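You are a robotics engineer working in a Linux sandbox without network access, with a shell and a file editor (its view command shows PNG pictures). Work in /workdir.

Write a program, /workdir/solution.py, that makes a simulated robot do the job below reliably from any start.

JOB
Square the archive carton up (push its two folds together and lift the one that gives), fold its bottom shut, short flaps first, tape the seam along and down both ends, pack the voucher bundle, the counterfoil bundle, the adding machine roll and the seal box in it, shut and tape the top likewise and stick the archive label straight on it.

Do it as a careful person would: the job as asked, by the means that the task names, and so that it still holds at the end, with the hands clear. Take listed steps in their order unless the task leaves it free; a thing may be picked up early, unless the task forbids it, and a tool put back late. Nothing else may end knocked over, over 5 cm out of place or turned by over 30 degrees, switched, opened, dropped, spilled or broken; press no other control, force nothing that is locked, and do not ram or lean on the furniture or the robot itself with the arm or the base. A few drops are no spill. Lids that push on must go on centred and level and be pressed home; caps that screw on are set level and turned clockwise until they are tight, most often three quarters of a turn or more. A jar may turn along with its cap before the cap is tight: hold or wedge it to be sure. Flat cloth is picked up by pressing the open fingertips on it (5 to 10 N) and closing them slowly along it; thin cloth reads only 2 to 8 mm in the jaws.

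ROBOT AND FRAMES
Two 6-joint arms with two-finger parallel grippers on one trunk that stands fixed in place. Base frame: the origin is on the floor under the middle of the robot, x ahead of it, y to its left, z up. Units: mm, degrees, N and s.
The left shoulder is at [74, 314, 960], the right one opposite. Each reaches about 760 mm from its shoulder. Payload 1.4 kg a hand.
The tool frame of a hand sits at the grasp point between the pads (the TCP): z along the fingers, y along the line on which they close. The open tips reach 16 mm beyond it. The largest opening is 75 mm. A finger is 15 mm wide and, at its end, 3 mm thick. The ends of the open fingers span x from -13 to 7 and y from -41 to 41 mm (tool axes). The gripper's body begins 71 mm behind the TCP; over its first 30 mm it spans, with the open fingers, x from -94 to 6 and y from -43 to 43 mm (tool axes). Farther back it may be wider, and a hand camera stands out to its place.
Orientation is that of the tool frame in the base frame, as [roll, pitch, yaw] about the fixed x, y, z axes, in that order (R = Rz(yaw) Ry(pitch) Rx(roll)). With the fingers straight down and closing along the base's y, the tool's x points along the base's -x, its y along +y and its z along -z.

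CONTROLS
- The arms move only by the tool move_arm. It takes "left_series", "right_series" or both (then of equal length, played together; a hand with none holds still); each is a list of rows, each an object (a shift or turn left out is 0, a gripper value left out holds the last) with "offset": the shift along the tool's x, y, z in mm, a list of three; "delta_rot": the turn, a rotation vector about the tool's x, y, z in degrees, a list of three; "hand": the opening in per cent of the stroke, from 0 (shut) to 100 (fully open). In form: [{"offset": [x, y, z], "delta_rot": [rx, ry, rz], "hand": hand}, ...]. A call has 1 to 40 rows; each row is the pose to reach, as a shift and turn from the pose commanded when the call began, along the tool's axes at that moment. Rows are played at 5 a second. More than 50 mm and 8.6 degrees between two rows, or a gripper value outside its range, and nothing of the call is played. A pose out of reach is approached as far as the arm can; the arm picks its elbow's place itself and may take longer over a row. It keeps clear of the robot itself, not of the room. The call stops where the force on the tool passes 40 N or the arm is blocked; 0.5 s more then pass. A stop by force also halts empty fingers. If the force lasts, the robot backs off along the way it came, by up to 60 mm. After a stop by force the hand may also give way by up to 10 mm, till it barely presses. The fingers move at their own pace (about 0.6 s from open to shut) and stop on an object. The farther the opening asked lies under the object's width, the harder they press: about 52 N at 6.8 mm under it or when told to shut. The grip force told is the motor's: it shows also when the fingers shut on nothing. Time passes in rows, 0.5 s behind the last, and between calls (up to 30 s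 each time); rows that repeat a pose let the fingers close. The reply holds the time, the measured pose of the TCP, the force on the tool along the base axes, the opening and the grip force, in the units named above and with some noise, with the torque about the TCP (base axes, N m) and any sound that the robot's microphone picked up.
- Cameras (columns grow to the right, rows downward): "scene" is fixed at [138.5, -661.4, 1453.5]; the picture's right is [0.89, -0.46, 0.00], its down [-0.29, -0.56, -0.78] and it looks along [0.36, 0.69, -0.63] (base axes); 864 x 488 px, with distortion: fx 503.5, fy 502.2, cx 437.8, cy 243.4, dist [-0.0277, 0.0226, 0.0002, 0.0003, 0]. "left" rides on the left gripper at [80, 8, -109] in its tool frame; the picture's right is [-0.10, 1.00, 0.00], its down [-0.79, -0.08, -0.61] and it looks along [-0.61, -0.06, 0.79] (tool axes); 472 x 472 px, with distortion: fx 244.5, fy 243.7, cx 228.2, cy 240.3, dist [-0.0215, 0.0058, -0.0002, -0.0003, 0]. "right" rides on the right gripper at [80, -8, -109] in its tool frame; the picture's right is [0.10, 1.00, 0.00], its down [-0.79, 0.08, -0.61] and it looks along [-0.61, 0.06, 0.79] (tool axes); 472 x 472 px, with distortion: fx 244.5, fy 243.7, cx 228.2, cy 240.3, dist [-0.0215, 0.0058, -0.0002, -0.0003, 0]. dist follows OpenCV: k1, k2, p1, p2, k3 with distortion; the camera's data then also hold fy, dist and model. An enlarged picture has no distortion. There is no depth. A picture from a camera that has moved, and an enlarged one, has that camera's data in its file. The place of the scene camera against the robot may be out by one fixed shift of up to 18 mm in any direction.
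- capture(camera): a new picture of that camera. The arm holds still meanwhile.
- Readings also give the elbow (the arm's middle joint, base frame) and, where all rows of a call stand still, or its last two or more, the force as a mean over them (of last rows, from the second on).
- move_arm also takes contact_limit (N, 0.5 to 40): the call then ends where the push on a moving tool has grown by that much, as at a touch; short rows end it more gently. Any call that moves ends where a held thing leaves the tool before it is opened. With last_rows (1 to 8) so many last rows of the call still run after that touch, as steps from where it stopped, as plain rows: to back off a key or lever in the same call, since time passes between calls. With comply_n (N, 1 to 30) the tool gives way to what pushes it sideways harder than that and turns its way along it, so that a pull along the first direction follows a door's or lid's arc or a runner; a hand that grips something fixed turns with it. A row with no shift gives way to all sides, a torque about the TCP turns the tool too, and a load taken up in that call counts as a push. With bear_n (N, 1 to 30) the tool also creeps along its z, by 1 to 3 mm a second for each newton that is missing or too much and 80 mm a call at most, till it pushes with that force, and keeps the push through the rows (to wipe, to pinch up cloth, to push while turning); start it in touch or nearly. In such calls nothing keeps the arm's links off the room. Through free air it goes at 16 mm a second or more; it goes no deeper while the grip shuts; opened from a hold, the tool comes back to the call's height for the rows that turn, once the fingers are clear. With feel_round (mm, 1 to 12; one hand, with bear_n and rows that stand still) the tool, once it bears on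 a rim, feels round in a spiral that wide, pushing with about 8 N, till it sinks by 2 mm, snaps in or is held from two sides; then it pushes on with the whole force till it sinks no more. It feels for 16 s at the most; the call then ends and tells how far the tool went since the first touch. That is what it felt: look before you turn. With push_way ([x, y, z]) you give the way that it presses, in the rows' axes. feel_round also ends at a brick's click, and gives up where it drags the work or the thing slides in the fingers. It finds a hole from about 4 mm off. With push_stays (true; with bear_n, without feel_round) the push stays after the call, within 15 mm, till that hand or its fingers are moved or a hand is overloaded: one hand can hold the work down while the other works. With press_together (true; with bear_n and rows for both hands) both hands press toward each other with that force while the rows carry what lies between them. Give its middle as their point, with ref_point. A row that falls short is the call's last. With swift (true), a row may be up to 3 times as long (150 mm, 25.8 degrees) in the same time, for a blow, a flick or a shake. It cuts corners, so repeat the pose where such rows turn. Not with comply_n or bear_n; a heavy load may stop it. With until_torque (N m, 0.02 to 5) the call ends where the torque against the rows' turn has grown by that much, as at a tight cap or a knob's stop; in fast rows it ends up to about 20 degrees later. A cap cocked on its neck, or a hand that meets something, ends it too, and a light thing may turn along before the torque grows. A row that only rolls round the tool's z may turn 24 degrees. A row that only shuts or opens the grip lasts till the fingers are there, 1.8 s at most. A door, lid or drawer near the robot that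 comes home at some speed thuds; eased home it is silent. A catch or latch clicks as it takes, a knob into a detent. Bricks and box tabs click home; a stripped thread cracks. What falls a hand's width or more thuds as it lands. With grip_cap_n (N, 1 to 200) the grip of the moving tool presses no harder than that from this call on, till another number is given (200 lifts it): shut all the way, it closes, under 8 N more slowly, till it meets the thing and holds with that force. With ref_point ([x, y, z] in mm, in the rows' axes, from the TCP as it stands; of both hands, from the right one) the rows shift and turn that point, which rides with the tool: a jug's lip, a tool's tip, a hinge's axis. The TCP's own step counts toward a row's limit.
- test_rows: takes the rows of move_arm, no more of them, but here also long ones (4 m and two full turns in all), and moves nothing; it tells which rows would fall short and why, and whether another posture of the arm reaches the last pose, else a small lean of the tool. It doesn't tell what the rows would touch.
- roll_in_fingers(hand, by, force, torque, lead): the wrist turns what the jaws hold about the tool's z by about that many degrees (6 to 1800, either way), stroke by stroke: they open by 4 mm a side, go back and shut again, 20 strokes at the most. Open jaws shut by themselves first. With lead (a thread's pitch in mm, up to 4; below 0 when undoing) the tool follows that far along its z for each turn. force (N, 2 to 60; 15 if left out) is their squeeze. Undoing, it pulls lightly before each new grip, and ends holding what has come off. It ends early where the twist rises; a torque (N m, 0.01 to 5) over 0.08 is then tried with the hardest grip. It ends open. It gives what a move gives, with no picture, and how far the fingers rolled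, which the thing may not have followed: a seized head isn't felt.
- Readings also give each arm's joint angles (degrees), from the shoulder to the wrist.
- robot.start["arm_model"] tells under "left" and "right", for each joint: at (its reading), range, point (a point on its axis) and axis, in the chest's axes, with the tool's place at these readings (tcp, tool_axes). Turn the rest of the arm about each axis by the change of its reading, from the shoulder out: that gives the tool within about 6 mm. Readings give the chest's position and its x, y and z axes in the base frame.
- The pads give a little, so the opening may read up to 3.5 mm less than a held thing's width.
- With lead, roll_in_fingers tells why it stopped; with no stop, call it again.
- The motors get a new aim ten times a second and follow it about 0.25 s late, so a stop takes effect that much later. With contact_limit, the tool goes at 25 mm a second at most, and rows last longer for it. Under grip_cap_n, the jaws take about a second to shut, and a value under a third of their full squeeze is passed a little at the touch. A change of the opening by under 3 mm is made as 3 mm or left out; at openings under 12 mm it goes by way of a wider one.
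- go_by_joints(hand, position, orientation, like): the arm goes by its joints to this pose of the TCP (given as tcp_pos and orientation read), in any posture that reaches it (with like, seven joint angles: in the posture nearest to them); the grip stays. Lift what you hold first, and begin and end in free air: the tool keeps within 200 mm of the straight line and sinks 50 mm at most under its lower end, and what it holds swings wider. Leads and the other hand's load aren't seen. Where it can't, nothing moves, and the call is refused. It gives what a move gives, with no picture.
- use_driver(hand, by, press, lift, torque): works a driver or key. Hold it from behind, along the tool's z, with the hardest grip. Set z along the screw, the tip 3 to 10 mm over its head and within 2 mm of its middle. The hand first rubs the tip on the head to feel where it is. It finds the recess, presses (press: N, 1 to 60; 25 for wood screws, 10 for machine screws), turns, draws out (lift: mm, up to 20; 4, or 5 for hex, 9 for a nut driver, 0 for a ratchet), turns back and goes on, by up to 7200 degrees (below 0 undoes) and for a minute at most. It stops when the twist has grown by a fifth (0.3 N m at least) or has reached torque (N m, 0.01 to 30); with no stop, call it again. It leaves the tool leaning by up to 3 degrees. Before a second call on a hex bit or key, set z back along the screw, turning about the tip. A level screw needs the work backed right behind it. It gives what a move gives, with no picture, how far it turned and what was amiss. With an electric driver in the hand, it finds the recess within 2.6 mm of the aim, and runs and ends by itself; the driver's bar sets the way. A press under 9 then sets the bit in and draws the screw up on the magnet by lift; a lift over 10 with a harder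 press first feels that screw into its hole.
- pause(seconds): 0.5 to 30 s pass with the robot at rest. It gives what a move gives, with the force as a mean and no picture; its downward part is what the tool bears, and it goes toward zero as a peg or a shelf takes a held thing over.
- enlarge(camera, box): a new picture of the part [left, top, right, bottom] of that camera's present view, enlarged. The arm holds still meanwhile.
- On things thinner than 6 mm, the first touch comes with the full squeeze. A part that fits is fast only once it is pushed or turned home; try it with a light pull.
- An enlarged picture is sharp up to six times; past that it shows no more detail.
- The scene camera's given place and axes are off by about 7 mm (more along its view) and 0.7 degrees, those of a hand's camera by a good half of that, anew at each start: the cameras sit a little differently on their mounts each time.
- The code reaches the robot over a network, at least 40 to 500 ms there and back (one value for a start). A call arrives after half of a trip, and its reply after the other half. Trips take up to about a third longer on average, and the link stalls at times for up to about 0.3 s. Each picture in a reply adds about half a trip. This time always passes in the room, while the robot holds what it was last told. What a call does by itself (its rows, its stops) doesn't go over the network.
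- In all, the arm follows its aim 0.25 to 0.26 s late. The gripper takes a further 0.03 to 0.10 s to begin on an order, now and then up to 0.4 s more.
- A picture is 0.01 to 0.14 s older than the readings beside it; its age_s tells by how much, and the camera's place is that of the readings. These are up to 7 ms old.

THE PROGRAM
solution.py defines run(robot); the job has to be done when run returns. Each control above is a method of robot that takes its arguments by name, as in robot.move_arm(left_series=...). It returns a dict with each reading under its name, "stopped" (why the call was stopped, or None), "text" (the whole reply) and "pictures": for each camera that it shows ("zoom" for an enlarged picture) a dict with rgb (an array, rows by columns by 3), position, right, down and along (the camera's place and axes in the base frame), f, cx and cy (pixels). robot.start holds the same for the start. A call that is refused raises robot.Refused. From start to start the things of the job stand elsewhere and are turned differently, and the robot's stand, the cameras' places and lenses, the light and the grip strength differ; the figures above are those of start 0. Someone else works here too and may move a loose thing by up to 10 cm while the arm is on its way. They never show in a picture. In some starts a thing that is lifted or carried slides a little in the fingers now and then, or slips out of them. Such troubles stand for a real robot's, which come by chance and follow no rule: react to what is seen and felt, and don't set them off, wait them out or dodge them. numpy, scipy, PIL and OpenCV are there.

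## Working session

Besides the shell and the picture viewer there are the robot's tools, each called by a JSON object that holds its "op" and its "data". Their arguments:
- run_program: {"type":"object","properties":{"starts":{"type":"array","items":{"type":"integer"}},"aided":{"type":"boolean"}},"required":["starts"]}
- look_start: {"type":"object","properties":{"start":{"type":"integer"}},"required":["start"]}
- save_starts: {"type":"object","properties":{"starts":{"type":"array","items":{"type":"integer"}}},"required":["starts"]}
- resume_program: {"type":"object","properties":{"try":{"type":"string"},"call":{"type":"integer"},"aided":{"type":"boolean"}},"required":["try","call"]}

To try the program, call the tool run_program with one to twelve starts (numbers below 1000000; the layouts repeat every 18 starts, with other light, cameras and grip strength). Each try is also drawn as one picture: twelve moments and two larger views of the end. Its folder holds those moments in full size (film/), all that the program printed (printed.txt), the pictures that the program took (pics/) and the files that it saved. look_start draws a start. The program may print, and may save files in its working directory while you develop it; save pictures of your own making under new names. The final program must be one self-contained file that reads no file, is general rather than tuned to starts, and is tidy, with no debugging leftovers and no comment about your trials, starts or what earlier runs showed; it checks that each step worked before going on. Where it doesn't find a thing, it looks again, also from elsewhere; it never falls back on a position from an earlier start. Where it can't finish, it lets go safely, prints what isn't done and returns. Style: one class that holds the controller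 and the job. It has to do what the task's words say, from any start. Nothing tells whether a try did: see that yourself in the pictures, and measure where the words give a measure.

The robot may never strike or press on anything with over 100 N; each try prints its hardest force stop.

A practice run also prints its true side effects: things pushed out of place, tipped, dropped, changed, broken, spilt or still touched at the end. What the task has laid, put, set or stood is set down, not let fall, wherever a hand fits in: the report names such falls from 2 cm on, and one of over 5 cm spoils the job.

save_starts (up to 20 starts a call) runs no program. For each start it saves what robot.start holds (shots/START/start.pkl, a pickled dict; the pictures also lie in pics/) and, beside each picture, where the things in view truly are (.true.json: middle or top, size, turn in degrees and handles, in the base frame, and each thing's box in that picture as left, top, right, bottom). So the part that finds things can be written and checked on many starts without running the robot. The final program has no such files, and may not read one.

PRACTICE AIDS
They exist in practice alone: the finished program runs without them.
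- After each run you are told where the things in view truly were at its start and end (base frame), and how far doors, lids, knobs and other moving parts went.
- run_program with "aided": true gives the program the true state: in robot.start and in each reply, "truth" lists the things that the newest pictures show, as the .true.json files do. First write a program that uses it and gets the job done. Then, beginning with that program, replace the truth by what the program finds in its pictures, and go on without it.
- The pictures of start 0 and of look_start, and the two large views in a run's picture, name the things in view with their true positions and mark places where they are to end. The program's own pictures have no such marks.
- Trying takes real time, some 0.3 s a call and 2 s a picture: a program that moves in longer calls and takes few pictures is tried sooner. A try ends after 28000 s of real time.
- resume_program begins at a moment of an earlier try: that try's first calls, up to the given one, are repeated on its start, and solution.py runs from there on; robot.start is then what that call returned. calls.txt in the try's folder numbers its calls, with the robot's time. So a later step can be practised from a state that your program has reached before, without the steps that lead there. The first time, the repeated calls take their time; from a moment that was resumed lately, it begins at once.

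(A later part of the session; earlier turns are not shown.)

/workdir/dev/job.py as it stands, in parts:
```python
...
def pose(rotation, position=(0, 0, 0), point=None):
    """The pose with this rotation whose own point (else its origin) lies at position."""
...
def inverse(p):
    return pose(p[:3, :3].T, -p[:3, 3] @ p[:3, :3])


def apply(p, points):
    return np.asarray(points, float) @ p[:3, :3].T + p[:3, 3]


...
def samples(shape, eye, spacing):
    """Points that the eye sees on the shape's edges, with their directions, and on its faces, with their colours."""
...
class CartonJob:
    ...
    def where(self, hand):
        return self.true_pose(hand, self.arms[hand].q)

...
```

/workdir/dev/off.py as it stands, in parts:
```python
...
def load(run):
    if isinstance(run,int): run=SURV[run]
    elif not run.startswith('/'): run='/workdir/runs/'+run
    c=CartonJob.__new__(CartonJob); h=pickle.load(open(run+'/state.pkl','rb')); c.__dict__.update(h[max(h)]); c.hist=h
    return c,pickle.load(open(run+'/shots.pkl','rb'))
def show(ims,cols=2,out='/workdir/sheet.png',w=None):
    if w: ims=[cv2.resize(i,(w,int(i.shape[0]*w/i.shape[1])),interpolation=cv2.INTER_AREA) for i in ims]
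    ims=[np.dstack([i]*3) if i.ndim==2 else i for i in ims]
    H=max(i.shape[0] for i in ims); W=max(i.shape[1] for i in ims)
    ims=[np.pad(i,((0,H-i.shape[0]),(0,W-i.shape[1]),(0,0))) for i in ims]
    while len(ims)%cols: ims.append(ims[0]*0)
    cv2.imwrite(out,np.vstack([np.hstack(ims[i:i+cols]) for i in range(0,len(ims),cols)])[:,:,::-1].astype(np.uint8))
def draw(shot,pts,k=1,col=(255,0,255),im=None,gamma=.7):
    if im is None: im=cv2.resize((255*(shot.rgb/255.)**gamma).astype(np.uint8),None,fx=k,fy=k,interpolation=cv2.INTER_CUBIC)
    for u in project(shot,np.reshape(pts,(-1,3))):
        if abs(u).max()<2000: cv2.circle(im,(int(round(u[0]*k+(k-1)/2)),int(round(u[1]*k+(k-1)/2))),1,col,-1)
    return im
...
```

```bash
cd /workdir; cat src/e_erect.py src/f_fold.py src/z_tail.py
```

```text
    # ------------------------------------------------------------------ squaring and turning the carton

    def find_carton(self, guess=None, shape=None):
        self.find('carton', [(shape or self.shapes['carton'], self.places['carton'] if guess is None else guess)])

    def attempt(self, action, *arguments):
        """Do an action, and tell whether it went through; if not, let go."""
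        try:
            action(*arguments)
            return True
        except (RuntimeError, self.robot.Refused) as trouble:
            print(f'Trouble: {trouble}')
            self.let_go()
            return False

    def persist(self, action, *arguments):
        """Try an action till it goes through, four times at most."""
        if not any(self.attempt(action, *arguments) for _ in range(3)):
            action(*arguments)

    def let_go(self):
        """Stop pushing, open the fingers unless they carry something, and draw back and up from what they touch."""
        busy = [hand for hand, arm in self.arms.items()
                if arm.push.any() or arm.load.name or self.clearance(self.balls(hand, arm.q)) < 15]
        for hand in busy:
            arm = self.arms[hand]
            with suppress(RuntimeError, self.robot.Refused):
                self.move(**{hand: self.where(hand)}, push=FREE, least=3)
                if arm.opening > 1 and not arm.load.name:
                    self.grip(hand, arm.opening + 12)
                away = backed(self.where(hand), 30)
                self.move(**{hand: [away, shifted(away, -10, 0, 60)]}, speed=80)

    def change(self, action, shape, height, place='carton'):
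        """Repeat an action till the carton is seen to have this shape, with its middle at this height."""
        for _ in range(3):
            self.attempt(action)
            p = shifted(self.places[place], z=height - self.places[place][2, 3])
            if self.find('carton', [(shape, p), (self.shapes['carton'], self.places['carton'])]) == 0:
                return
        raise RuntimeError('the carton does not take its shape')

    def approach(self, ways, opening=SHUT, speed=60):
        """Travel to the first pose of each hand's way to the carton, then follow the rest of it."""
        self.travel(opening=opening, **{hand: way[0] for hand, way in ways.items()})
        self.move(**{hand: way[1:] for hand, way in ways.items()}, speed=speed)

    def press(self, push, **options):
        """Stay, and let the hands' pushes grow or fade."""
        self.move(**{hand: self.goal(hand) for hand in push}, push=push, **{'least': 3, **options})

    def slide_flat(self):
        """Slide the flat carton under two fingertips to where both of its folds can be reached."""
        start, end = self.places['carton'], self.places['flat']
        fingers = {'left': pose(leaning(-30, 20), (0, 60, 11), TIP), 'right': pose(leaning(30, 20), (0, -200, 14), TIP)}
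        self.approach(both(lambda hand: [shifted(start @ fingers[hand], z=up) for up in (45, 0)]))
        self.press(both(lambda hand: (0, 0, -5)))
        shifts = both(lambda hand: ((end - start) @ fingers[hand])[:3, 3])
        self.move(**both(lambda hand: [blend(start, end, t) @ fingers[hand] for t in (.25, .5, .75, 1)]), speed=50,
                  push=both(lambda hand: 2 * shifts[hand] / (np.linalg.norm(shifts[hand]) + 5) + (0, 0, -5)))
        for _ in range(2):
            for hand in HANDS:
                self.firm(hand, vec(0, 0, 1))
            self.press(both(lambda hand: self.arms[hand].push))
        self.press(FREE)
        self.move(**both(lambda hand: shifted(end @ fingers[hand], z=50)), speed=100)
        self.find_carton(end)

    def push_folds(self):
        """Squeeze the two folds, lift the right one, and bend the walls past square so that they spring back to it."""
        for _ in range(3):
            if (abs(self.places['carton'] - self.places['flat'])[:2, [0, 3]] > ((1, 18), (.07, 7))).any():
                self.slide_flat()
        flat = self.places['carton']
        axes = flat[:3, :3]

        def left(y, z):
            return flat @ pose(rot(x=-29) @ facing((.1, 0, -1), (-1, 0, 0)), (0, y, z), (3, 3, 15))

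        def right(y, z, roll=0., lean=2., outward=.15, height=12.):
            return flat @ pose(rot(x=-lean) @ facing((outward, 0, -1), (-cos(roll), -sin(roll), 0)), (0, y, z),
                               (-(2 + height) * sin(roll), (3 + .29 * height) * cos(roll), 14 - height))

        def arc(angle):
            return right(-106 - 153 * cos(angle), 6 + 153 * sin(angle), np.interp(angle, (35, 70), (0, 85)),
                         np.interp(angle, (60, 85, 110, 150), (2, 14, 14, 0)), .15 + angle / 400,
                         np.interp(angle, (14, 45, 90), (11, 16, 20)))

        self.approach({'left': [left(126, z) for z in (70, 20, -2)], 'right': [right(-274, z) for z in (80, 30, 11)]})
        self.press({'left': (0, 0, -3), 'right': (0, 0, -1)})
        self.move(left(108, -2), right(-256, 11), speed=25, hold=2)
        self.move(left(111, -2), right(-259, 11), least=3, push={'left': axes @ (0, -5, -3), 'right': axes @ (0, 5, 0)})
        self.move(right=right(-256, 50), speed=25)
        for force in (14, 20, 26):
            self.press({'left': axes @ (0, -force, -5), 'right': axes @ (0, force, -2)}, least=4)
        for first, last, across, down in ((14, 25, 14, 4), (25, 40, 9, 4), (40, 70, 6, 8), (70, 88, 3.5, 14)):
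            self.move(self.goal('left'), [arc(angle) for angle in np.linspace(first, last, 4)[1:]], speed=70,
                      push={'left': axes @ (0, -.6 * across, -1), 'right': axes @ (0, across, -down)})
        self.move([left(130, 12), left(150, 70), left(290, 200)], push=FREE)
        for first, last, across, down in ((88, 100, 1, 13), (100, 115, 0, 7), (115, 132, 0, 6)):
            self.move(right=[arc(angle) for angle in np.linspace(first, last, 4)[1:]], speed=70,
                      push={'right': axes @ (0, across, -down)})
        self.call('pause', seconds=6)
        self.move(right=[arc(115), arc(100), shifted(arc(90), 0, -30, 30)], speed=80, push=FREE)

    def square_up(self):
        self.find_carton()
        self.change(self.push_folds, lying(tube_shape()), LYING)

    def upend(self, height):
        """Lift the lying carton by its upper flap and stand it on its far end, at the place of work."""
        carton, work, length = self.places['carton'], self.places['work'], height - DESK + 105

        def way(hand, side, slant):
            def pinch(place, tilt, yaw=0.):
                along, aside = vec(cos(tilt), 0, -sin(tilt)), vec(0, SIDE[hand], 0)
                return pose(rot(z=yaw) @ facing(cos(slant) * along - sin(slant) * aside, aside), place)

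            def arc(tilt, up):
                return apply(work, (151 * sin(tilt) - length * cos(tilt) - 76, side,
                                    DESK + length * sin(tilt) + 151 * cos(tilt) + up))

            start, yaw = apply(carton, (-105, side, 80)), yaw_of(carton)
            lifted = [pinch([*(start + (arc(70, 0) - start) * part)[:2], arc(tilt, 22)[2]], tilt, yaw * (1 - part))
                      for tilt, part in ((12, 0), (30, .25), (50, .6), (70, 1))]
            lowered = [pinch(arc(tilt, up), min(tilt, 85)) for tilt, up in ((78, 0), (84, -2), (90, -2))]
            return [backed(pinch(start, 12, yaw), 45), pinch(start, 12, yaw)] + lifted + lowered

        del self.obstacles['carton']
        options = [(hand, SIDE[hand] * side, slant) for side in (40, 70, 0) for hand in HANDS for slant in (30, 15, 45)]
        hand, side, slant = self.best(options, lambda option: self.strain(option[0], way(*option), 10, 34))
        poses = way(hand, side, slant)
        self.add_obstacle('carton', carton, ((-121, -115, -77), (height - DESK, 115, 79)))
        self.approach({hand: poses[:2]}, {hand: 34}, 80)
        if self.grip(hand, 0) < .8:
            raise RuntimeError('the fingers missed the flap')
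        self.move(**{hand: poses[2:6]}, speed=80, spin=30)
        self.move(**{hand: poses[6:]}, speed=35, spin=20)
        self.grip(hand, 22)
        self.move(**{hand: [backed(poses[-1], 40), shifted(backed(poses[-1], 50), z=45)]}, speed=80)

    def stand_tube(self):
        self.change(lambda: self.upend(ON_FLAPS), tube_shape(), ON_FLAPS, 'work')

    def tumble(self):
        """Clamp the carton by its end walls and lay it down with its open end toward the robot."""
        carton = self.places['carton']

        def clamp(hand, x, z, turn, out=0.):
            pitch = 55 - turn * (hand == 'left')
            slant = min(24, np.degrees(np.arcsin(.22 / cos(pitch)))) if hand == 'left' else 23
            inward, along = vec(0, -SIDE[hand], 0), vec(sin(pitch), 0, -cos(pitch))
            return carton @ pose(facing(cos(slant) * inward + sin(slant) * along, along),
                                 (x, SIDE[hand] * (112 + out), z + DESK - ON_FLAPS), (-2, 0, 14))

        self.approach(both(lambda hand: [clamp(hand, -58, 130, 0, out) for out in (25, 1)]), {'left': 46, 'right': 0})
        self.press(both(lambda hand: carton[:3, :3] @ (0, -10 * SIDE[hand], .5)), least=4)
        way = ((0, -58, 18), (20, -48, 18), (45, -11, 18), (70, 14, 18), (84, 14, 12), (84, 14, 0), (86, 14, -3))
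        self.move(**both(lambda hand: [clamp(hand, x, 130 * cos(turn) + 134 * sin(turn) + up, turn)
                                       for turn, x, up in way]), speed=70, spin=25, least=2)
        self.move(**both(lambda hand: clamp(hand, 14, 134, 86)), push=FREE, least=3)
        self.move(**both(lambda hand: clamp(hand, 14, 142, 80, 20)))

    def turn_over(self):
        self.change(self.tumble, lying(tube_shape(bottom=TAPED)), LYING)
        self.change(lambda: self.upend(UPRIGHT), tube_shape(bottom=TAPED), UPRIGHT, 'work')

    def twist(self, turn):
        """Turn the standing carton about its middle between two fingers: left by its sides, right by its ends."""
        carton = self.places['carton']
        fingers = ({'left': (leaning(-75, 36, -15), (77, 80), (1, 0, 0)),
                    'right': (leaning(15, 30), (-77, -85), (-1, 0, 0))} if turn > 0 else
                   {'left': (leaning(-60, 28, -25), (12, 113), (0, 1, 0)),
                    'right': (leaning(15, 28, 15), (-12, -113), (0, -1, 0))})
        drift = np.clip((self.places['work'] - carton)[:2, 3], -15, 15)

        def swung(part):
            return shifted(carton, *part * drift) @ frame(yaw=part * (turn + 2 * np.sign(turn)))

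        def finger(hand, part, out, up=0):
            rotation, place, normal = fingers[hand]
            tool = pose(rotation, (*place, LID - 28), TIP)
            edges = apply(tool, FINGER_EDGES)
            inside = ((edges - (*place, 0)) @ normal)[edges[:, 2] < LID].min()
            return swung(part) @ shifted(tool, *vec(*normal) * (out - inside) + (0, 0, up))

        def squeeze(part):
            return both(lambda hand: swung(part)[:3, :3] @ fingers[hand][2] * (-4 if turn < 0 else 0))

        self.approach(both(lambda hand: [finger(hand, 0, *at) for at in ((22, 60), (18, 0), (1, 0))]), speed=100)
        self.press(squeeze(0))
        self.move(**both(lambda hand: [finger(hand, part / 6, 0) for part in range(7)]), speed=60, push=squeeze(1))
        self.places['carton'] = shifted(carton, *drift) @ frame(yaw=turn)
        self.press(FREE)
        self.move(**both(lambda hand: [finger(hand, 1, 20), finger(hand, 1, 30, 70)]))

    def swivel(self, yaw, within=6):
        for _ in range(4):
            turn = yaw - yaw_of(self.places['carton'])
            if abs(turn) < within:
                return
            self.attempt(self.twist, turn)
            self.find('carton', [(self.shapes['carton'], self.places['carton'])], turn=max(25, abs(turn)))
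        raise RuntimeError('the carton does not turn')

    # ------------------------------------------------------------------ folding and packing

    def on_short_flap(self, hand, angle, tilt):
        """The pose of a fingertip on a short flap that is folded so far, and the push that holds it there."""
        carton, side = self.places['carton'], SIDE[hand]
        outward = vec(0, side * cos(angle), sin(angle))
        place = vec(-2, side * (111.5 - 58 * sin(angle)), 41.7 + 58 * cos(angle)) + 2.5 * outward
        lean = np.interp(angle, (100, 150), (38, 14))
        tool = pose(facing((tilt, -side * sin(lean), -cos(lean)), (0, side, 0)), place,
                    (np.interp(angle, (60, 100), (0, 5)), 0, 14))
        return carton @ tool, carton[:3, :3] @ outward * -np.interp(angle, (0, 40, 100, 120), (1.5, 6.4, 6.4, 3.5))

    def fold_short_flaps(self, over):
        """Fold both short flaps; the hands named bend theirs far over, so that it stays down, and let go."""
        def on(hand, angle):
            return self.on_short_flap(hand, angle, .03) if hand in over else self.on_short_flap(hand, .97 * angle, .12)

        def fold(hands, angles, **options):
            for first, last in zip(angles, angles[1:]):
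                self.move(**{hand: [on(hand, angle)[0] for angle in np.linspace(first, last, 4)[1:]] for hand in hands},
                          speed=50, push={hand: on(hand, last)[1] for hand in hands}, **options)

        def away(hand, angle, y, z):
            return shifted(on(hand, angle)[0], *self.places['carton'][:3, :3] @ (0, SIDE[hand] * y, z))

        self.approach(both(lambda hand: [away(hand, 0, y, 0) for y in (30, 0)]))
        fold(HANDS, (0, 20, 45, 70, 92))
        fold(over, (92, 122, 142))
        fold(over, (142, 160), hold=10)
        self.move(**{hand: [away(hand, angle, 0, 0) for angle in (140, 120, 100, 80, 55)] + [away(hand, 55, 50, 55)]
                     for hand in over}, speed=100, push=FREE)

    def on_long_flap(self, hand, angle):
        """The pose of a finger whose slanting back rides on a long flap's edge, and its push: left on the near one."""
        side, late = SIDE[hand], max(0, angle - 50) / 40
        tip = 76 * vec(sin(min(angle, 50)), cos(min(angle, 50))) - ((26, 15) if hand == 'left' else (22, 18))
        tip += (vec(55, 2) - tip) * late
        rotation = (facing((0, -sin(50), -cos(50)), (-1, 0, 0)) if hand == 'left' else
                    rot(y=-35) @ facing((0, sin(50), -cos(50)), (0, -1, 0)))
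        push = (side * np.interp(angle, (0, 20, 50, 90), (2, 3, 3, 0)), 0,
                -np.interp(angle, (0, 20, 50, 70, 90), (2, 5.5, 4.5, 5.5, 8.5)))
        place = (side * (tip[0] - 76), side * (15 * late - 9) - 5, 45.7 + tip[1])
        return self.places['carton'] @ pose(rotation, place, TIP), self.places['carton'][:3, :3] @ push

    def plough(self, hands, angles):
        """Fold these hands' long flaps through the angles."""
        if angles[0] == 0:
            self.approach({hand: [shifted(self.on_long_flap(hand, 0)[0], -10 * SIDE[hand], 0, 22),
                                  self.on_long_flap(hand, 0)[0]] for hand in hands})
        for first, last in zip(angles, angles[1:]):
            self.move(**{hand: [self.on_long_flap(hand, a)[0] for a in ((first + last) / 2, last)] for hand in hands},
                      speed=50, push={hand: self.on_long_flap(hand, last)[1] for hand in hands})
            if any(self.held_up(hand) > 21 for hand in hands):
                raise RuntimeError('a long flap does not give')

    def fold_long_flaps(self):
        self.plough([hand for hand in HANDS if not self.arms[hand].push.any()], (0, 15, 32, 50))
        self.plough(HANDS, (50, 68, 80, 90))
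        self.call('pause', seconds=3)
        self.move(**both(lambda hand: [self.on_long_flap(hand, angle)[0] for angle in (70, 50, 35)]
                         + [shifted(self.on_long_flap(hand, 35)[0], 0, 60 * SIDE[hand], 40)]), speed=100, push=FREE)

    def fold_end(self, fold_short, bottom):
        """Fold the upper end, short flaps first, and go on from what is seen till all four are down."""
        shapes, shape = [tube_shape(top, bottom) for top in (FOLDED, HALF_FOLDED, OPEN)], 2
        for _ in range(4):
            pressed = (shape < 2 or self.attempt(fold_short)) and self.attempt(self.fold_long_flaps)
            shape = self.find('carton', [(each, self.places['carton']) for each in shapes])
            if pressed and shape == 0:
                return
        raise RuntimeError('the flaps do not stay down')

    def fold_bottom(self):
        def fold_short():
            self.fold_short_flaps(HANDS)
            self.find_carton(shape=tube_shape(HALF_FOLDED))

        self.fold_end(fold_short, OPEN)

    def fold_top(self):
        """The goods leave room to bend only the right short flap over, so the far long flap traps the left one."""
        def fold_short():
            self.fold_short_flaps(['right'])
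            self.press({'left': self.arms['left'].push + (2.5, 0, 0)})
            self.plough(['right'], (0, 15, 32, 50))
            self.move([shifted(self.goal('left'), 0, y, z) for y, z in ((5, 15), (30, 70))], push=FREE)

        self.fold_end(fold_short, TAPED)

    def hover(self, name, hand, turn, grasp, opening, height=65):
        """Go above a thing and look again till it is seen to lie there; returns the pose that takes it."""
        before = None
        for _ in range(5):
            place = self.places[name]
            tool = grasp(place)
            self.travel(opening={hand: opening}, **{hand: backed(tool, height)})
            if before is not None and (apart(before, tool) < (12, 15)).all():
                return tool
            before = tool
            self.find(name, [(self.shapes[name], place)], [hand], turn,
                      [self.capture(hand)] + self.enlarge(place[:3, 3], 300))
        raise RuntimeError(f'the {name} does not stay in its place')

    def grasp(self, name, hand, tool, width, cap=200):
        """Go down to a thing of this width and grip it."""
        self.move(**{hand: backed(tool, 45)}, speed=80)
        for back in (32, 0, 0):
            self.firm(hand)
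            self.move(**{hand: backed(tool, back)}, speed=60, least=2)
            if self.held_up(hand) > 14:
                raise RuntimeError(f'the fingers landed on the {name}')
        if abs(self.grip(hand, 0, cap) - width + .5) > 5:
            raise RuntimeError(f'the fingers missed the {name}')
        del self.obstacles[name]

    def put_back(self, hand):
        """Set what the hand holds down where it was taken."""
        arm, load = self.arms[hand], self.arms[hand].load
        if not load.name:
            return
        self.travel(**{hand: turned(shifted(load.rest, -10, 0, 130), (0, -25, 0))})
        self.move(**{hand: [shifted(load.rest, z=up) for up in (40, 20)]}, speed=100)
        for up in (12, -1):
            self.firm(hand)
            self.move(**{hand: shifted(load.rest, z=up)}, speed=30)
        arm.load = load._replace(weight=0)
        self.move(**{hand: load.rest}, least=3)
        self.grip(hand, arm.opening + 20)
        arm.load = NO_LOAD
        self.add_obstacle(load.name, self.places[load.name], corners(self.shapes[load.name]))
        self.move(**{hand: backed(load.rest, 75)})

    def draw_nearer(self, name):
        """Slide a good that lies at the end of the left hand's reach toward the robot."""
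        finger = pose(leaning(0, 35), apply(self.places[name], (0, 0, GOODS[name][0][2])), TIP)
        self.approach({'left': [shifted(finger, z=up) for up in (40, 0)]})
        self.press({'left': (0, 0, -4)})
        self.move(shifted(finger, -26), speed=30, push={'left': (-2, 0, -4)}, hold=2)
        self.press(FREE)
        self.move(shifted(finger, -26, 0, 40), speed=80)
        self.places[name] = shifted(self.places[name], -18)

    def take_good(self, name):
        """Lift a good by its sides, with the left hand as upright as it can be; a long one is gripped off its middle."""
        length, width, height = GOODS[name][0]
        off, opening, turn = 10 * (length > 90), min(75, width + 20), 90 * (length != width)

        def grasp(p):
            p = p if turn else frame(*p[:3, 3], 90)
            wrists = [self.posture('left', p @ frame(yaw=yaw) @ pose(np.diag([1., -1, -1]), (-off, 0, height - 3)))
                      for yaw in (0, 180)]
            tool = self.true_pose('left', min(wrists, key=lambda item: item[1].sum() + abs(item[0][5]) / 20)[0])
            lowest = apply(tool, [(0, side * opening / 2, 16) for side in (-1, 1)])[:, 2].min()
            return shifted(tool, z=max(0, p[2, 3] + 1 - lowest))

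        tool = self.hover(name, 'left', turn, grasp, opening)
        if abs(tool[2, 1]) > sin(9):
            self.draw_nearer(name)
            tool = self.hover(name, 'left', turn, grasp, opening)
        self.grasp(name, 'left', tool, width, 18)
        balls = vec(*[(off + end * (length - width) / 2, 0, height / 2, width * .6) for end in (-1, 1)])
        self.arms['left'].load = NO_LOAD._replace(name=name, balls=balls, weight=1, rest=tool)
        self.move(backed(tool, 65), speed=100)

    def stow(self, name):
        """Set the good that the left hand holds down in the carton."""
        (_, width, height), (x, y, floor, lean), carton = GOODS[name][0], BERTHS[name], self.places['carton']
        low = floor + height + 4 + width / 2 * sin(abs(lean)) + DESK - UPRIGHT

        def inside(up):
            return carton @ pose(rot(y=-lean) @ rot(z=90) @ np.diag([1., -1, -1]),
                                 (x - min(up, 80) * sin(lean) / cos(lean), y, low + up))

        self.find('carton', [(self.shapes['carton'], carton)], ['right'])
        if (apart(carton, self.places['carton']) > (10, 5)).any():
            carton = self.places['carton']
        self.places['carton'] = carton
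        self.travel(inside(190 - floor))
        for way in ((160 - floor,), (110, 70, 40, 14), (0,)):
            self.firm('left')
            self.move([inside(up) for up in way], speed=100 if way[-1] else 35)
            if self.held_up('left') > 15:
                raise RuntimeError(f'the {name} does not go down')
        self.grip('left', self.arms['left'].opening + 9)
        self.release('left')
        self.move([inside(up) for up in (25, 70, 110, 160 - floor)], speed=150)

    def pack_good(self, name):
        if not (abs(apply(inverse(self.places['carton']), self.places[name][:3, 3]))[:2] < (70, 105)).all():
            if not self.arms['left'].load.name:
                self.take_good(name)
            self.stow(name)

    def pack(self):
        for name in GOODS:
            self.persist(self.pack_good, name)
        self.find_carton()

def run(robot):
    CartonJob(robot).run()
```

```bash
cd /workdir; cat dev/wrap.py dev/full.sh dev/res.sh dev/lg.sh dev/build.sh; ls dev runs | head -150
```

```text
"""dev wrapper: logging, truth, saved pictures, resume"""
import sys,os,pickle,copy,time,traceback
sys.path.insert(0,'/workdir/dev')
from job import *
from PIL import Image
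np.set_printoptions(suppress=True,linewidth=170,precision=1)
class Dev(CartonJob):
    def __init__(s,robot,resume=None):
        s.n=0; s.t=0; s.truth={}; s.logf=open('log.txt','w'); s.shots=[]; s.finds=[]; s.hist={}; s.t0=time.time()
        if resume:
            d=pickle.load(open(f'/workdir/runs/{resume[0]}/state.pkl','rb'))
            s.__dict__.update(d[resume[1]]); s.hist={k:v for k,v in d.items() if k<=resume[1]}; s.robot=robot; s.note(robot.start)
        else: super().__init__(robot)
    def log(s,*a): print(f'[{s.n} t={s.t:.0f} w={time.time()-s.t0:.0f}]',*a,file=s.logf,flush=True)
    def mark(s,tag=''):
        s.hist[s.n]=copy.deepcopy({k:v for k,v in s.__dict__.items() if k not in('robot','logf','hist','shots','t0','finds','latest')}); s.log('MARK',tag)
        pickle.dump(s.hist,open('state.pkl','wb'))
    def close(s):
        s.mark('END'); pickle.dump(s.shots,open('shots.pkl','wb')); pickle.dump(s.finds,open('finds.pkl','wb'))
    def note(s,r):
        super().note(r); s.t=r.get('time',s.t)
        for t in r.get('truth') or []: s.truth[t['name'].replace('archive carton ','')]=dict(t,n=s.n)
    def call(s,name,**kw):
        s.n+=1
        try: r=super().call(name,**kw)
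        except RuntimeError as e: s.log('STOP',name,str(e)[:200]); s.status(); raise
        except Exception as e: s.n-=1; s.log('REFUSED',name,e); raise
        extra=[l for l in r['text'].split('\n') if not l.startswith(('left_','right_','time','chest','left joints','right joints','taken')) and 'times; it has' not in l and not l.startswith('stops so far')]
        if r['stopped'] or extra: s.log(name,'STOP' if r['stopped'] else '',extra or r['stopped'])
        return r
    def read_picture(s,camera,picture):
        p=super().read_picture(camera,picture); p.n=s.n; p.truth=copy.deepcopy(s.truth); s.shots.append(p); return p
    def status(s,tag='',hs=HANDS):
        for h in ([hs] if isinstance(hs,str) else hs):
            a=s.arms[h]; s.log(tag,h[0],'p',s.where(h)[:3,3],'lag',s.goal(h)[:3,3]-s.where(h)[:3,3],round(apart(s.goal(h),s.where(h))[1],1),'F',a.force,'op',a.opening)
    def angles(s,tag=''):
        t=s.truth.get('archive carton',{})
        s.log(tag,'carton',t.get('centre'),t.get('yaw'),t.get('tilt'),t.get('n'),' '.join(k.replace(' flap','').replace(' bottom','B').replace(' top','T').replace(' wall','W')+'=%d'%v['now']+('' if v['n']==s.n else '?') for k,v in sorted(s.truth.items()) if 'now' in v and 'drawer' not in k))
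    def find(s,name,options,*a,**k):
        i=super().find(name,options,*a,**k); p=s.places[name]
        t=s.truth.get({'carton':'archive carton','label':'archive label','gun':'red tape gun'}.get(name,name))
        if t:
            c=vec(*t['centre']); y=t['yaw']
            if name=='carton' and p[2,3]<760 and 'back wall' in s.truth:
                b=s.truth['back wall']; t=dict(t,n=b['n']); c=vec(*b['centre'])+p[:3,1]*150
            if name=='carton' and 790<c[2]<890: c=min((c+rot(z=y+k*90)@vec(76,0,0) for k in (1,3)),key=lambda v:np.linalg.norm((v-p[:3,3])[:2]))
            if name=='gun': p=p@frame(-141,51)
            s.log('FOUND',name,i,p[:3,3],round(yaw_of(p),1),'err',(p[:3,3]-c)[:2],round((yaw_of(p)-y+45)%90-45,1),'age',s.n-t['n'])
        if name=='carton': s.angles()
        return i
    def search(s,shots,options,turn):
        r=super().search(shots,options,turn); s.log('score %.2f'%r[0],r[1],'from guess',apart(r[2],options[r[1]][1]))
        s.finds.append((s.n,[h.n for h in shots],options,turn,r)); return r
    def let_go(s):
        s.log('TROUBLE',traceback.format_exc().strip().split('\n')[-1][:200],[(x.name,x.lineno) for x in traceback.extract_tb(sys.exc_info()[2])[1:4]]); super().let_go()
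    def take_label(s):
        super().take_label(); h=s.places['label in hand']; s.log('HELD',h[:3,3],h[:3,0]*100)
    def tape_shows(s):
        r=super().tape_shows(); s.log('TAPE',r); return r
    def move(s,*a,**k):
        f=sys._getframe(1)
        while f.f_code.co_name in('press','approach','roll','dab','lift'): f=f.f_back
        try: super().move(*a,**k)
        finally:
            hs=[h for i,h in enumerate(HANDS) if k.get(h) is not None or len(a)>i and a[i] is not None]
            s.log(f'{f.f_code.co_name}:{f.f_lineno}',*[f"{h[0]} p{s.where(h)[:3,3].round()} lag{(s.goal(h)[:3,3]-s.where(h)[:3,3]).round()} F{s.arms[h].force.round()} o{s.arms[h].opening:.0f}" for h in hs])
            if f.f_code.co_name not in('lay_tape','grasp','stow','take_gun','put_back','stick_label','take_label'): s.angles('   ')
    def go(s,first=None,last=None):
        steps=s.steps(); names=[f.__name__ for _,f in steps]; done=[]
        try:
            for n,f in steps[names.index(first) if first else 0:names.index(last)+1 if last else None]:
                s.mark(f.__name__); f(); done.append(f.__name__)
            s.travel(PARKED,PARKED)
        except Exception as e:
            s.log('FAIL',traceback.format_exc()); print('FAIL in',f.__name__,repr(e)[:150])
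        finally: s.close()
class Fake:
    """dry run: perfect arms, blank pictures"""
    class Refused(Exception): pass
    def __init__(s,start=16):
        s.start=pickle.load(open(f'/workdir/shots/{start}/start.pkl','rb')); s.pics=s.start['pictures']; s.k=CartonJob(s); s.t=0
        s.q=both(lambda h:s.k.arms[h].q); s.op=both(lambda h:75.); s.cmd=both(lambda h:s.k.arms[h].command)
        s.told=both(lambda h:s.k.read_picture(h,s.pics[h]).told)
        for a in s.k.arms.values(): a.flex=0
    def rep(s):
        r={'stopped':None,'text':'time','time':s.t,'pictures':{}}
        for h in HANDS: r.update({h+'_tcp_pos':0,h+'_joint angles':np.insert(s.q[h],2,0),h+'_wrist_force':[0,0,0],h+'_opening':s.op[h]})
        return r
    def move_arm(s,**kw):
        for h in HANDS:
            if h+'_series' in kw:
                prev=M0=s.cmd[h]; n=len(kw[h+'_series']); assert n<=40
                for row in kw[h+'_series']:
                    cur=M0@pose(rot(*row['delta_rot']),row['offset']); g=apart(prev,cur); prev=cur; assert g[0]<=50 and g[1]<=8.6,g
                    s.q[h]=s.k.inverse_kinematics(h,cur,s.q[h])[0]; s.op[h]=row.get('hand',s.op[h]/.75)*.75
                s.cmd[h]=cur
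        s.t+=n/5+.8
        return s.rep()
    def go_by_joints(s,hand,position,orientation,like):
        s.cmd[hand]=pose(Rotation.from_euler('xyz',orientation,degrees=True).as_matrix(),position); return s.rep()
    def pause(s,seconds): s.t+=seconds; return s.rep()
    def capture(s,camera):
        C=s.k.read_pose(camera,s.q[camera])@s.told[camera]; s.t+=.5
        return {'stopped':None,'text':'taken','pictures':{camera:dict(s.pics[camera],position=C[:3,3],right=C[:3,0],down=C[:3,1],along=C[:3,2])}}
    def enlarge(s,camera,box): s.t+=.5; return {'stopped':None,'text':'taken','pictures':{'zoom':s.pics[camera]}}
#!/bin/bash
cat > /workdir/solution.py <<G
import sys
sys.path.insert(0,'/workdir/dev')
from wrap import *
def run(robot):
    Dev(robot).go($1)
G
bash /workdir/dev/build.sh
#!/bin/bash
# res.sh run call first last
cat > /workdir/solution.py <<F
import sys
sys.path.insert(0,'/workdir/dev')
from wrap import *
def run(robot):
    Dev(robot,('$1',$2)).go('$3',${4:+'$4'})
F
bash /workdir/dev/build.sh
#!/bin/bash
# compact log: lg.sh run [pattern-from]
sed -E 's/ w=[0-9]+\]/]/; s/\.([] ])/\1/g; s/  +/ /g; s/\[ /[/g; s/ (front|back|left|right)[BT]=-?0\??//g' /workdir/runs/$1/log.txt | awk -v p="$2" 'p==""||$0~p{f=1} f' | cut -c1-${W:-170}
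#!/bin/bash
cat /workdir/src/[a-z]_*.py > /workdir/dev/job.py
dev:
__pycache__
ba.py
ba2.py
base.py
build.sh
cal.py
cal16.pkl
cal2.py
cal3.py
cal_16.pkl
design.py
dry.py
dry2.py
fit.py
free.py
full.sh
grid.py
job.py
kin.py
lg.sh
off.py
opt.py
res.sh
sfm.py
sheet.py
short.sh
snd.py
steps.py
table.py
tapechk.py
tcal.py
tloc.py
tp.py
true16.pkl
vis.py
wrap.py

runs:
002_start0
003_start16
004_start16
004_start3
005_start16
006_start16
007_start16
008_start16
009_start16
010_start16
011_start16
012_start16
013_start16
014_start16
015_start16
016_start16
017_start16
018_start16
019_start16
020_start16
021_start16
022_start16
023_start16
024_start16
025_start16
026_start16
027_start16
028_start16
029_start16
030_start16
031_start16
032_start16
033_start16
034_start16
035_start16
036_start16
037_start16
038_start16
039_start16
040_start16
041_start16
042_start16
043_start16
044_start16
045_start16
046_start16
047_start16
048_start16
049_start16
050_start16
051_start16
052_start16
053_start16
054_start16
055_start16
056_start16
057_start16
058_start16
059_start16
060_start16
061_start16
062_start16
063_start16
064_start16
065_start16
066_start16
067_start16
068_start16
069_start16
070_start16
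071_start16
072_start16
073_start16
073_start3
074_start0
074_start1
074_start13
074_start14
074_start15
074_start4
074_start5
074_start7
074_start8
074_start9
075_start1
075_start16
076_start16
077_start16
078_start16
079_start16
080_start16
081_start16
082_start16
083_start0
083_start1
083_start13
083_start3
083_start5
083_start8
084_start36
084_start38
084_start40
084_start43
084_start45
084_start49
084_start51
084_start53
085_start54
085_start55
085_start56
085_start58
```

```bash
cd /workdir; ls runs | tail -32; cat solution.py; ls runs/092*/ runs/092*/pics | head -40; cat dev/off.py dev/tapechk.py; cat /tmp/t2.py
```

```text
084_start36
084_start38
084_start40
084_start43
084_start45
084_start49
084_start51
084_start53
085_start54
085_start55
085_start56
085_start58
085_start60
085_start61
085_start66
085_start69
086_start69
087_start60
088_start60
089_start60
090_start60
091_start75
091_start77
091_start80
091_start81
091_start82
091_start83
091_start85
091_start86
091_start88
091_start89
092_start81
import sys
sys.path.insert(0,'/workdir/dev')
from wrap import *
def run(robot):
    h=pickle.load(open('/workdir/runs/091_start81/state.pkl','rb')); k=sorted(h)[-2]
    s=Dev(robot,('091_start81',k))
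    try:
        s.capture('right'); s.capture('left'); g=s.where('right')@inverse(GUN_GRASP)
        s.enlarge(g[:3,3],110); s.enlarge(g[:3,3]+(0,0,100),260)
        s.log('model gun',g[:3,3],apply(g,(-141,51,0)),(g[:3,:3]*100).round())
        s.log(s.truth['red tape gun']); s.log(s.truth['archive carton']); s.angles()
    finally: s.close()
runs/092_start81/:
calls.txt
film
film.png
finds.pkl
log.txt
pics
printed.txt
shots.pkl
solution.py
state.pkl

runs/092_start81/pics:
396_right.json
396_right.png
397_left.json
397_left.png
398_zoom.json
398_zoom.png
399_zoom.json
399_zoom.png
"""offline helpers"""
import sys,glob; sys.path.insert(0,'/workdir/dev')
from wrap import *
SURV={int(f.split('start')[1]):f for f in glob.glob('/workdir/runs/07[34]_start*')}
class NoRobot:
    start=None
def load(run):
    if isinstance(run,int): run=SURV[run]
    elif not run.startswith('/'): run='/workdir/runs/'+run
    c=CartonJob.__new__(CartonJob); h=pickle.load(open(run+'/state.pkl','rb')); c.__dict__.update(h[max(h)]); c.hist=h
    return c,pickle.load(open(run+'/shots.pkl','rb'))
def show(ims,cols=2,out='/workdir/sheet.png',w=None):
    if w: ims=[cv2.resize(i,(w,int(i.shape[0]*w/i.shape[1])),interpolation=cv2.INTER_AREA) for i in ims]
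    ims=[np.dstack([i]*3) if i.ndim==2 else i for i in ims]
    H=max(i.shape[0] for i in ims); W=max(i.shape[1] for i in ims)
    ims=[np.pad(i,((0,H-i.shape[0]),(0,W-i.shape[1]),(0,0))) for i in ims]
    while len(ims)%cols: ims.append(ims[0]*0)
    cv2.imwrite(out,np.vstack([np.hstack(ims[i:i+cols]) for i in range(0,len(ims),cols)])[:,:,::-1].astype(np.uint8))
def draw(shot,pts,k=1,col=(255,0,255),im=None,gamma=.7):
    if im is None: im=cv2.resize((255*(shot.rgb/255.)**gamma).astype(np.uint8),None,fx=k,fy=k,interpolation=cv2.INTER_CUBIC)
    for u in project(shot,np.reshape(pts,(-1,3))):
        if abs(u).max()<2000: cv2.circle(im,(int(round(u[0]*k+(k-1)/2)),int(round(u[1]*k+(k-1)/2))),1,col,-1)
    return im
def pics(run,pick,k=1,cols=3,w=472,shape=None,p=None):
    c,shots=load(run); S=[s for s in shots if pick(s)]
    ims=[]
    for s in S:
        pts=np.zeros((0,3))
        if shape is not None: pts=apply(p,samples(shape,apply(inverse(p),s.pose[:3,3]),6)[0][:,:3])
        im=draw(s,pts,k); cv2.putText(im,f'{s.camera} {s.n}',(5,20),0,.6,(255,255,0),1); ims.append(im)
    show(ims,cols,w=w); return c,S
import sys,re; sys.path.insert(0,'/workdir/dev')
from off import *
def cases(pat):
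    for run in sorted(glob.glob('/workdir/runs/'+pat)):
        log=open(run+'/log.txt').read(); T=re.findall(r'\[(\d+) [^\n]*TAPE (\w+)',log)
        if not T: continue
        c,shots=load(run); finds=pickle.load(open(run+'/finds.pkl','rb'))
        for n,res in T:
            f=[f for f in finds if f[0]==int(n)][-1]; c.latest=[s for s in shots if s.n in f[1]]; c.places['carton']=f[4][2]
            yield run[-11:],int(n),res,c
if __name__=='__main__':
    keep=[]
    for run,n,res,c in cases('0[89][15]_start*'):
        keep.append((run,n,res,copy.deepcopy(c.latest),c.places['carton'].copy()))
    pickle.dump(keep,open('/tmp/tapes.pkl','wb')); print(len(keep))
import sys; sys.path.insert(0,'/workdir/dev')
from off import *
for run,n,res,latest,carton in pickle.load(open('/tmp/tapes.pkl','rb')):
    across=np.linspace(-12,12,5)
    def shows(shot, spot, normal):
        rows = [apply(carton, spot + np.outer(across + x, (1, 0, 0))) for x in (0, -50, 50)]
        pixels = project(shot, rows).astype(np.float32)
        rgb, free = (cv2.remap(image, pixels, None, cv2.INTER_LINEAR) for image in (shot.rgb, shot.free))
        if not free.all() or unit(shot.pose[:3, 3] - rows[0][2]) @ carton[:3, :3] @ normal < .2: return -.01
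        seam, *sides = np.log(np.median(rgb + 1., axis=1))
        return abs(seam - np.mean(sides, axis=0)).max()
    spots = [((0, y, LID), (0, 0, 1)) for y in np.linspace(-100, 100, 6)]
    spots += [((0, side * 113, LID - down), (0, side, 0)) for side in (-1, 1) for down in (14, 28)]
    v=np.array([max(shows(s,*p) for s in latest) for p in spots])
    if res=='False' or abs(v).min()<.3: print(run,n,res,(v*100).round().astype(int))
```

```bash
cd /workdir; cat > /tmp/v1.py <<'E'
import sys; sys.path.insert(0,'/workdir/dev')
from off import *
c,shots=load('092_start81')
s=shots[0]
g=c.where('right')@inverse(GUN_GRASP)
pts=np.vstack([apply(g,samples(GUN_SHAPE,apply(inverse(g),s.pose[:3,3]),4)[0][:,:3]),apply(g,[(0,0,z) for z in range(-25,26,5)])])
show([draw(s,pts,2),draw(s,np.zeros((0,3)),2)],2)
E
python /tmp/v1.py; cat runs/092_start81/log.txt | cut -c1-250
```

```text
[328 t=613 w=5] model gun [546.  -96.3 810.8] [ 604.8 -134.7  943.3] [[-12.  83. -55.]
 [  8. -54. -84.]
 [-99. -14.   0.]]
[328 t=613 w=5] {'name': 'red tape gun', 'centre': [612.0, -128.0, 952.0], 'size': [307.0, 125.0, 58.0], 'yaw': 104.0, 'tilt': 96, 'foot_top_z': [790.0, 1114.0], 'handles': [[601.0, -133.0, 1046.0]], 'n': 328}
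[328 t=613 w=5] {'name': 'archive carton', 'centre': [487.0, 39.0, 797.0], 'size': [220.0, 91.0, 4.0], 'yaw': -33.0, 'tilt': 90, 'foot_top_z': [752.0, 843.0], 'n': 328}
[328 t=613 w=5]  carton [487.0, 39.0, 797.0] -33.0 90 328 backB=90 backT=90 backW=92 frontB=90 frontT=90 leftB=89 leftT=90 leftW=87 manila folder cover=0? rightB=89? rightT=88? rightW=87?
[328 t=613 w=5] MARK END
```

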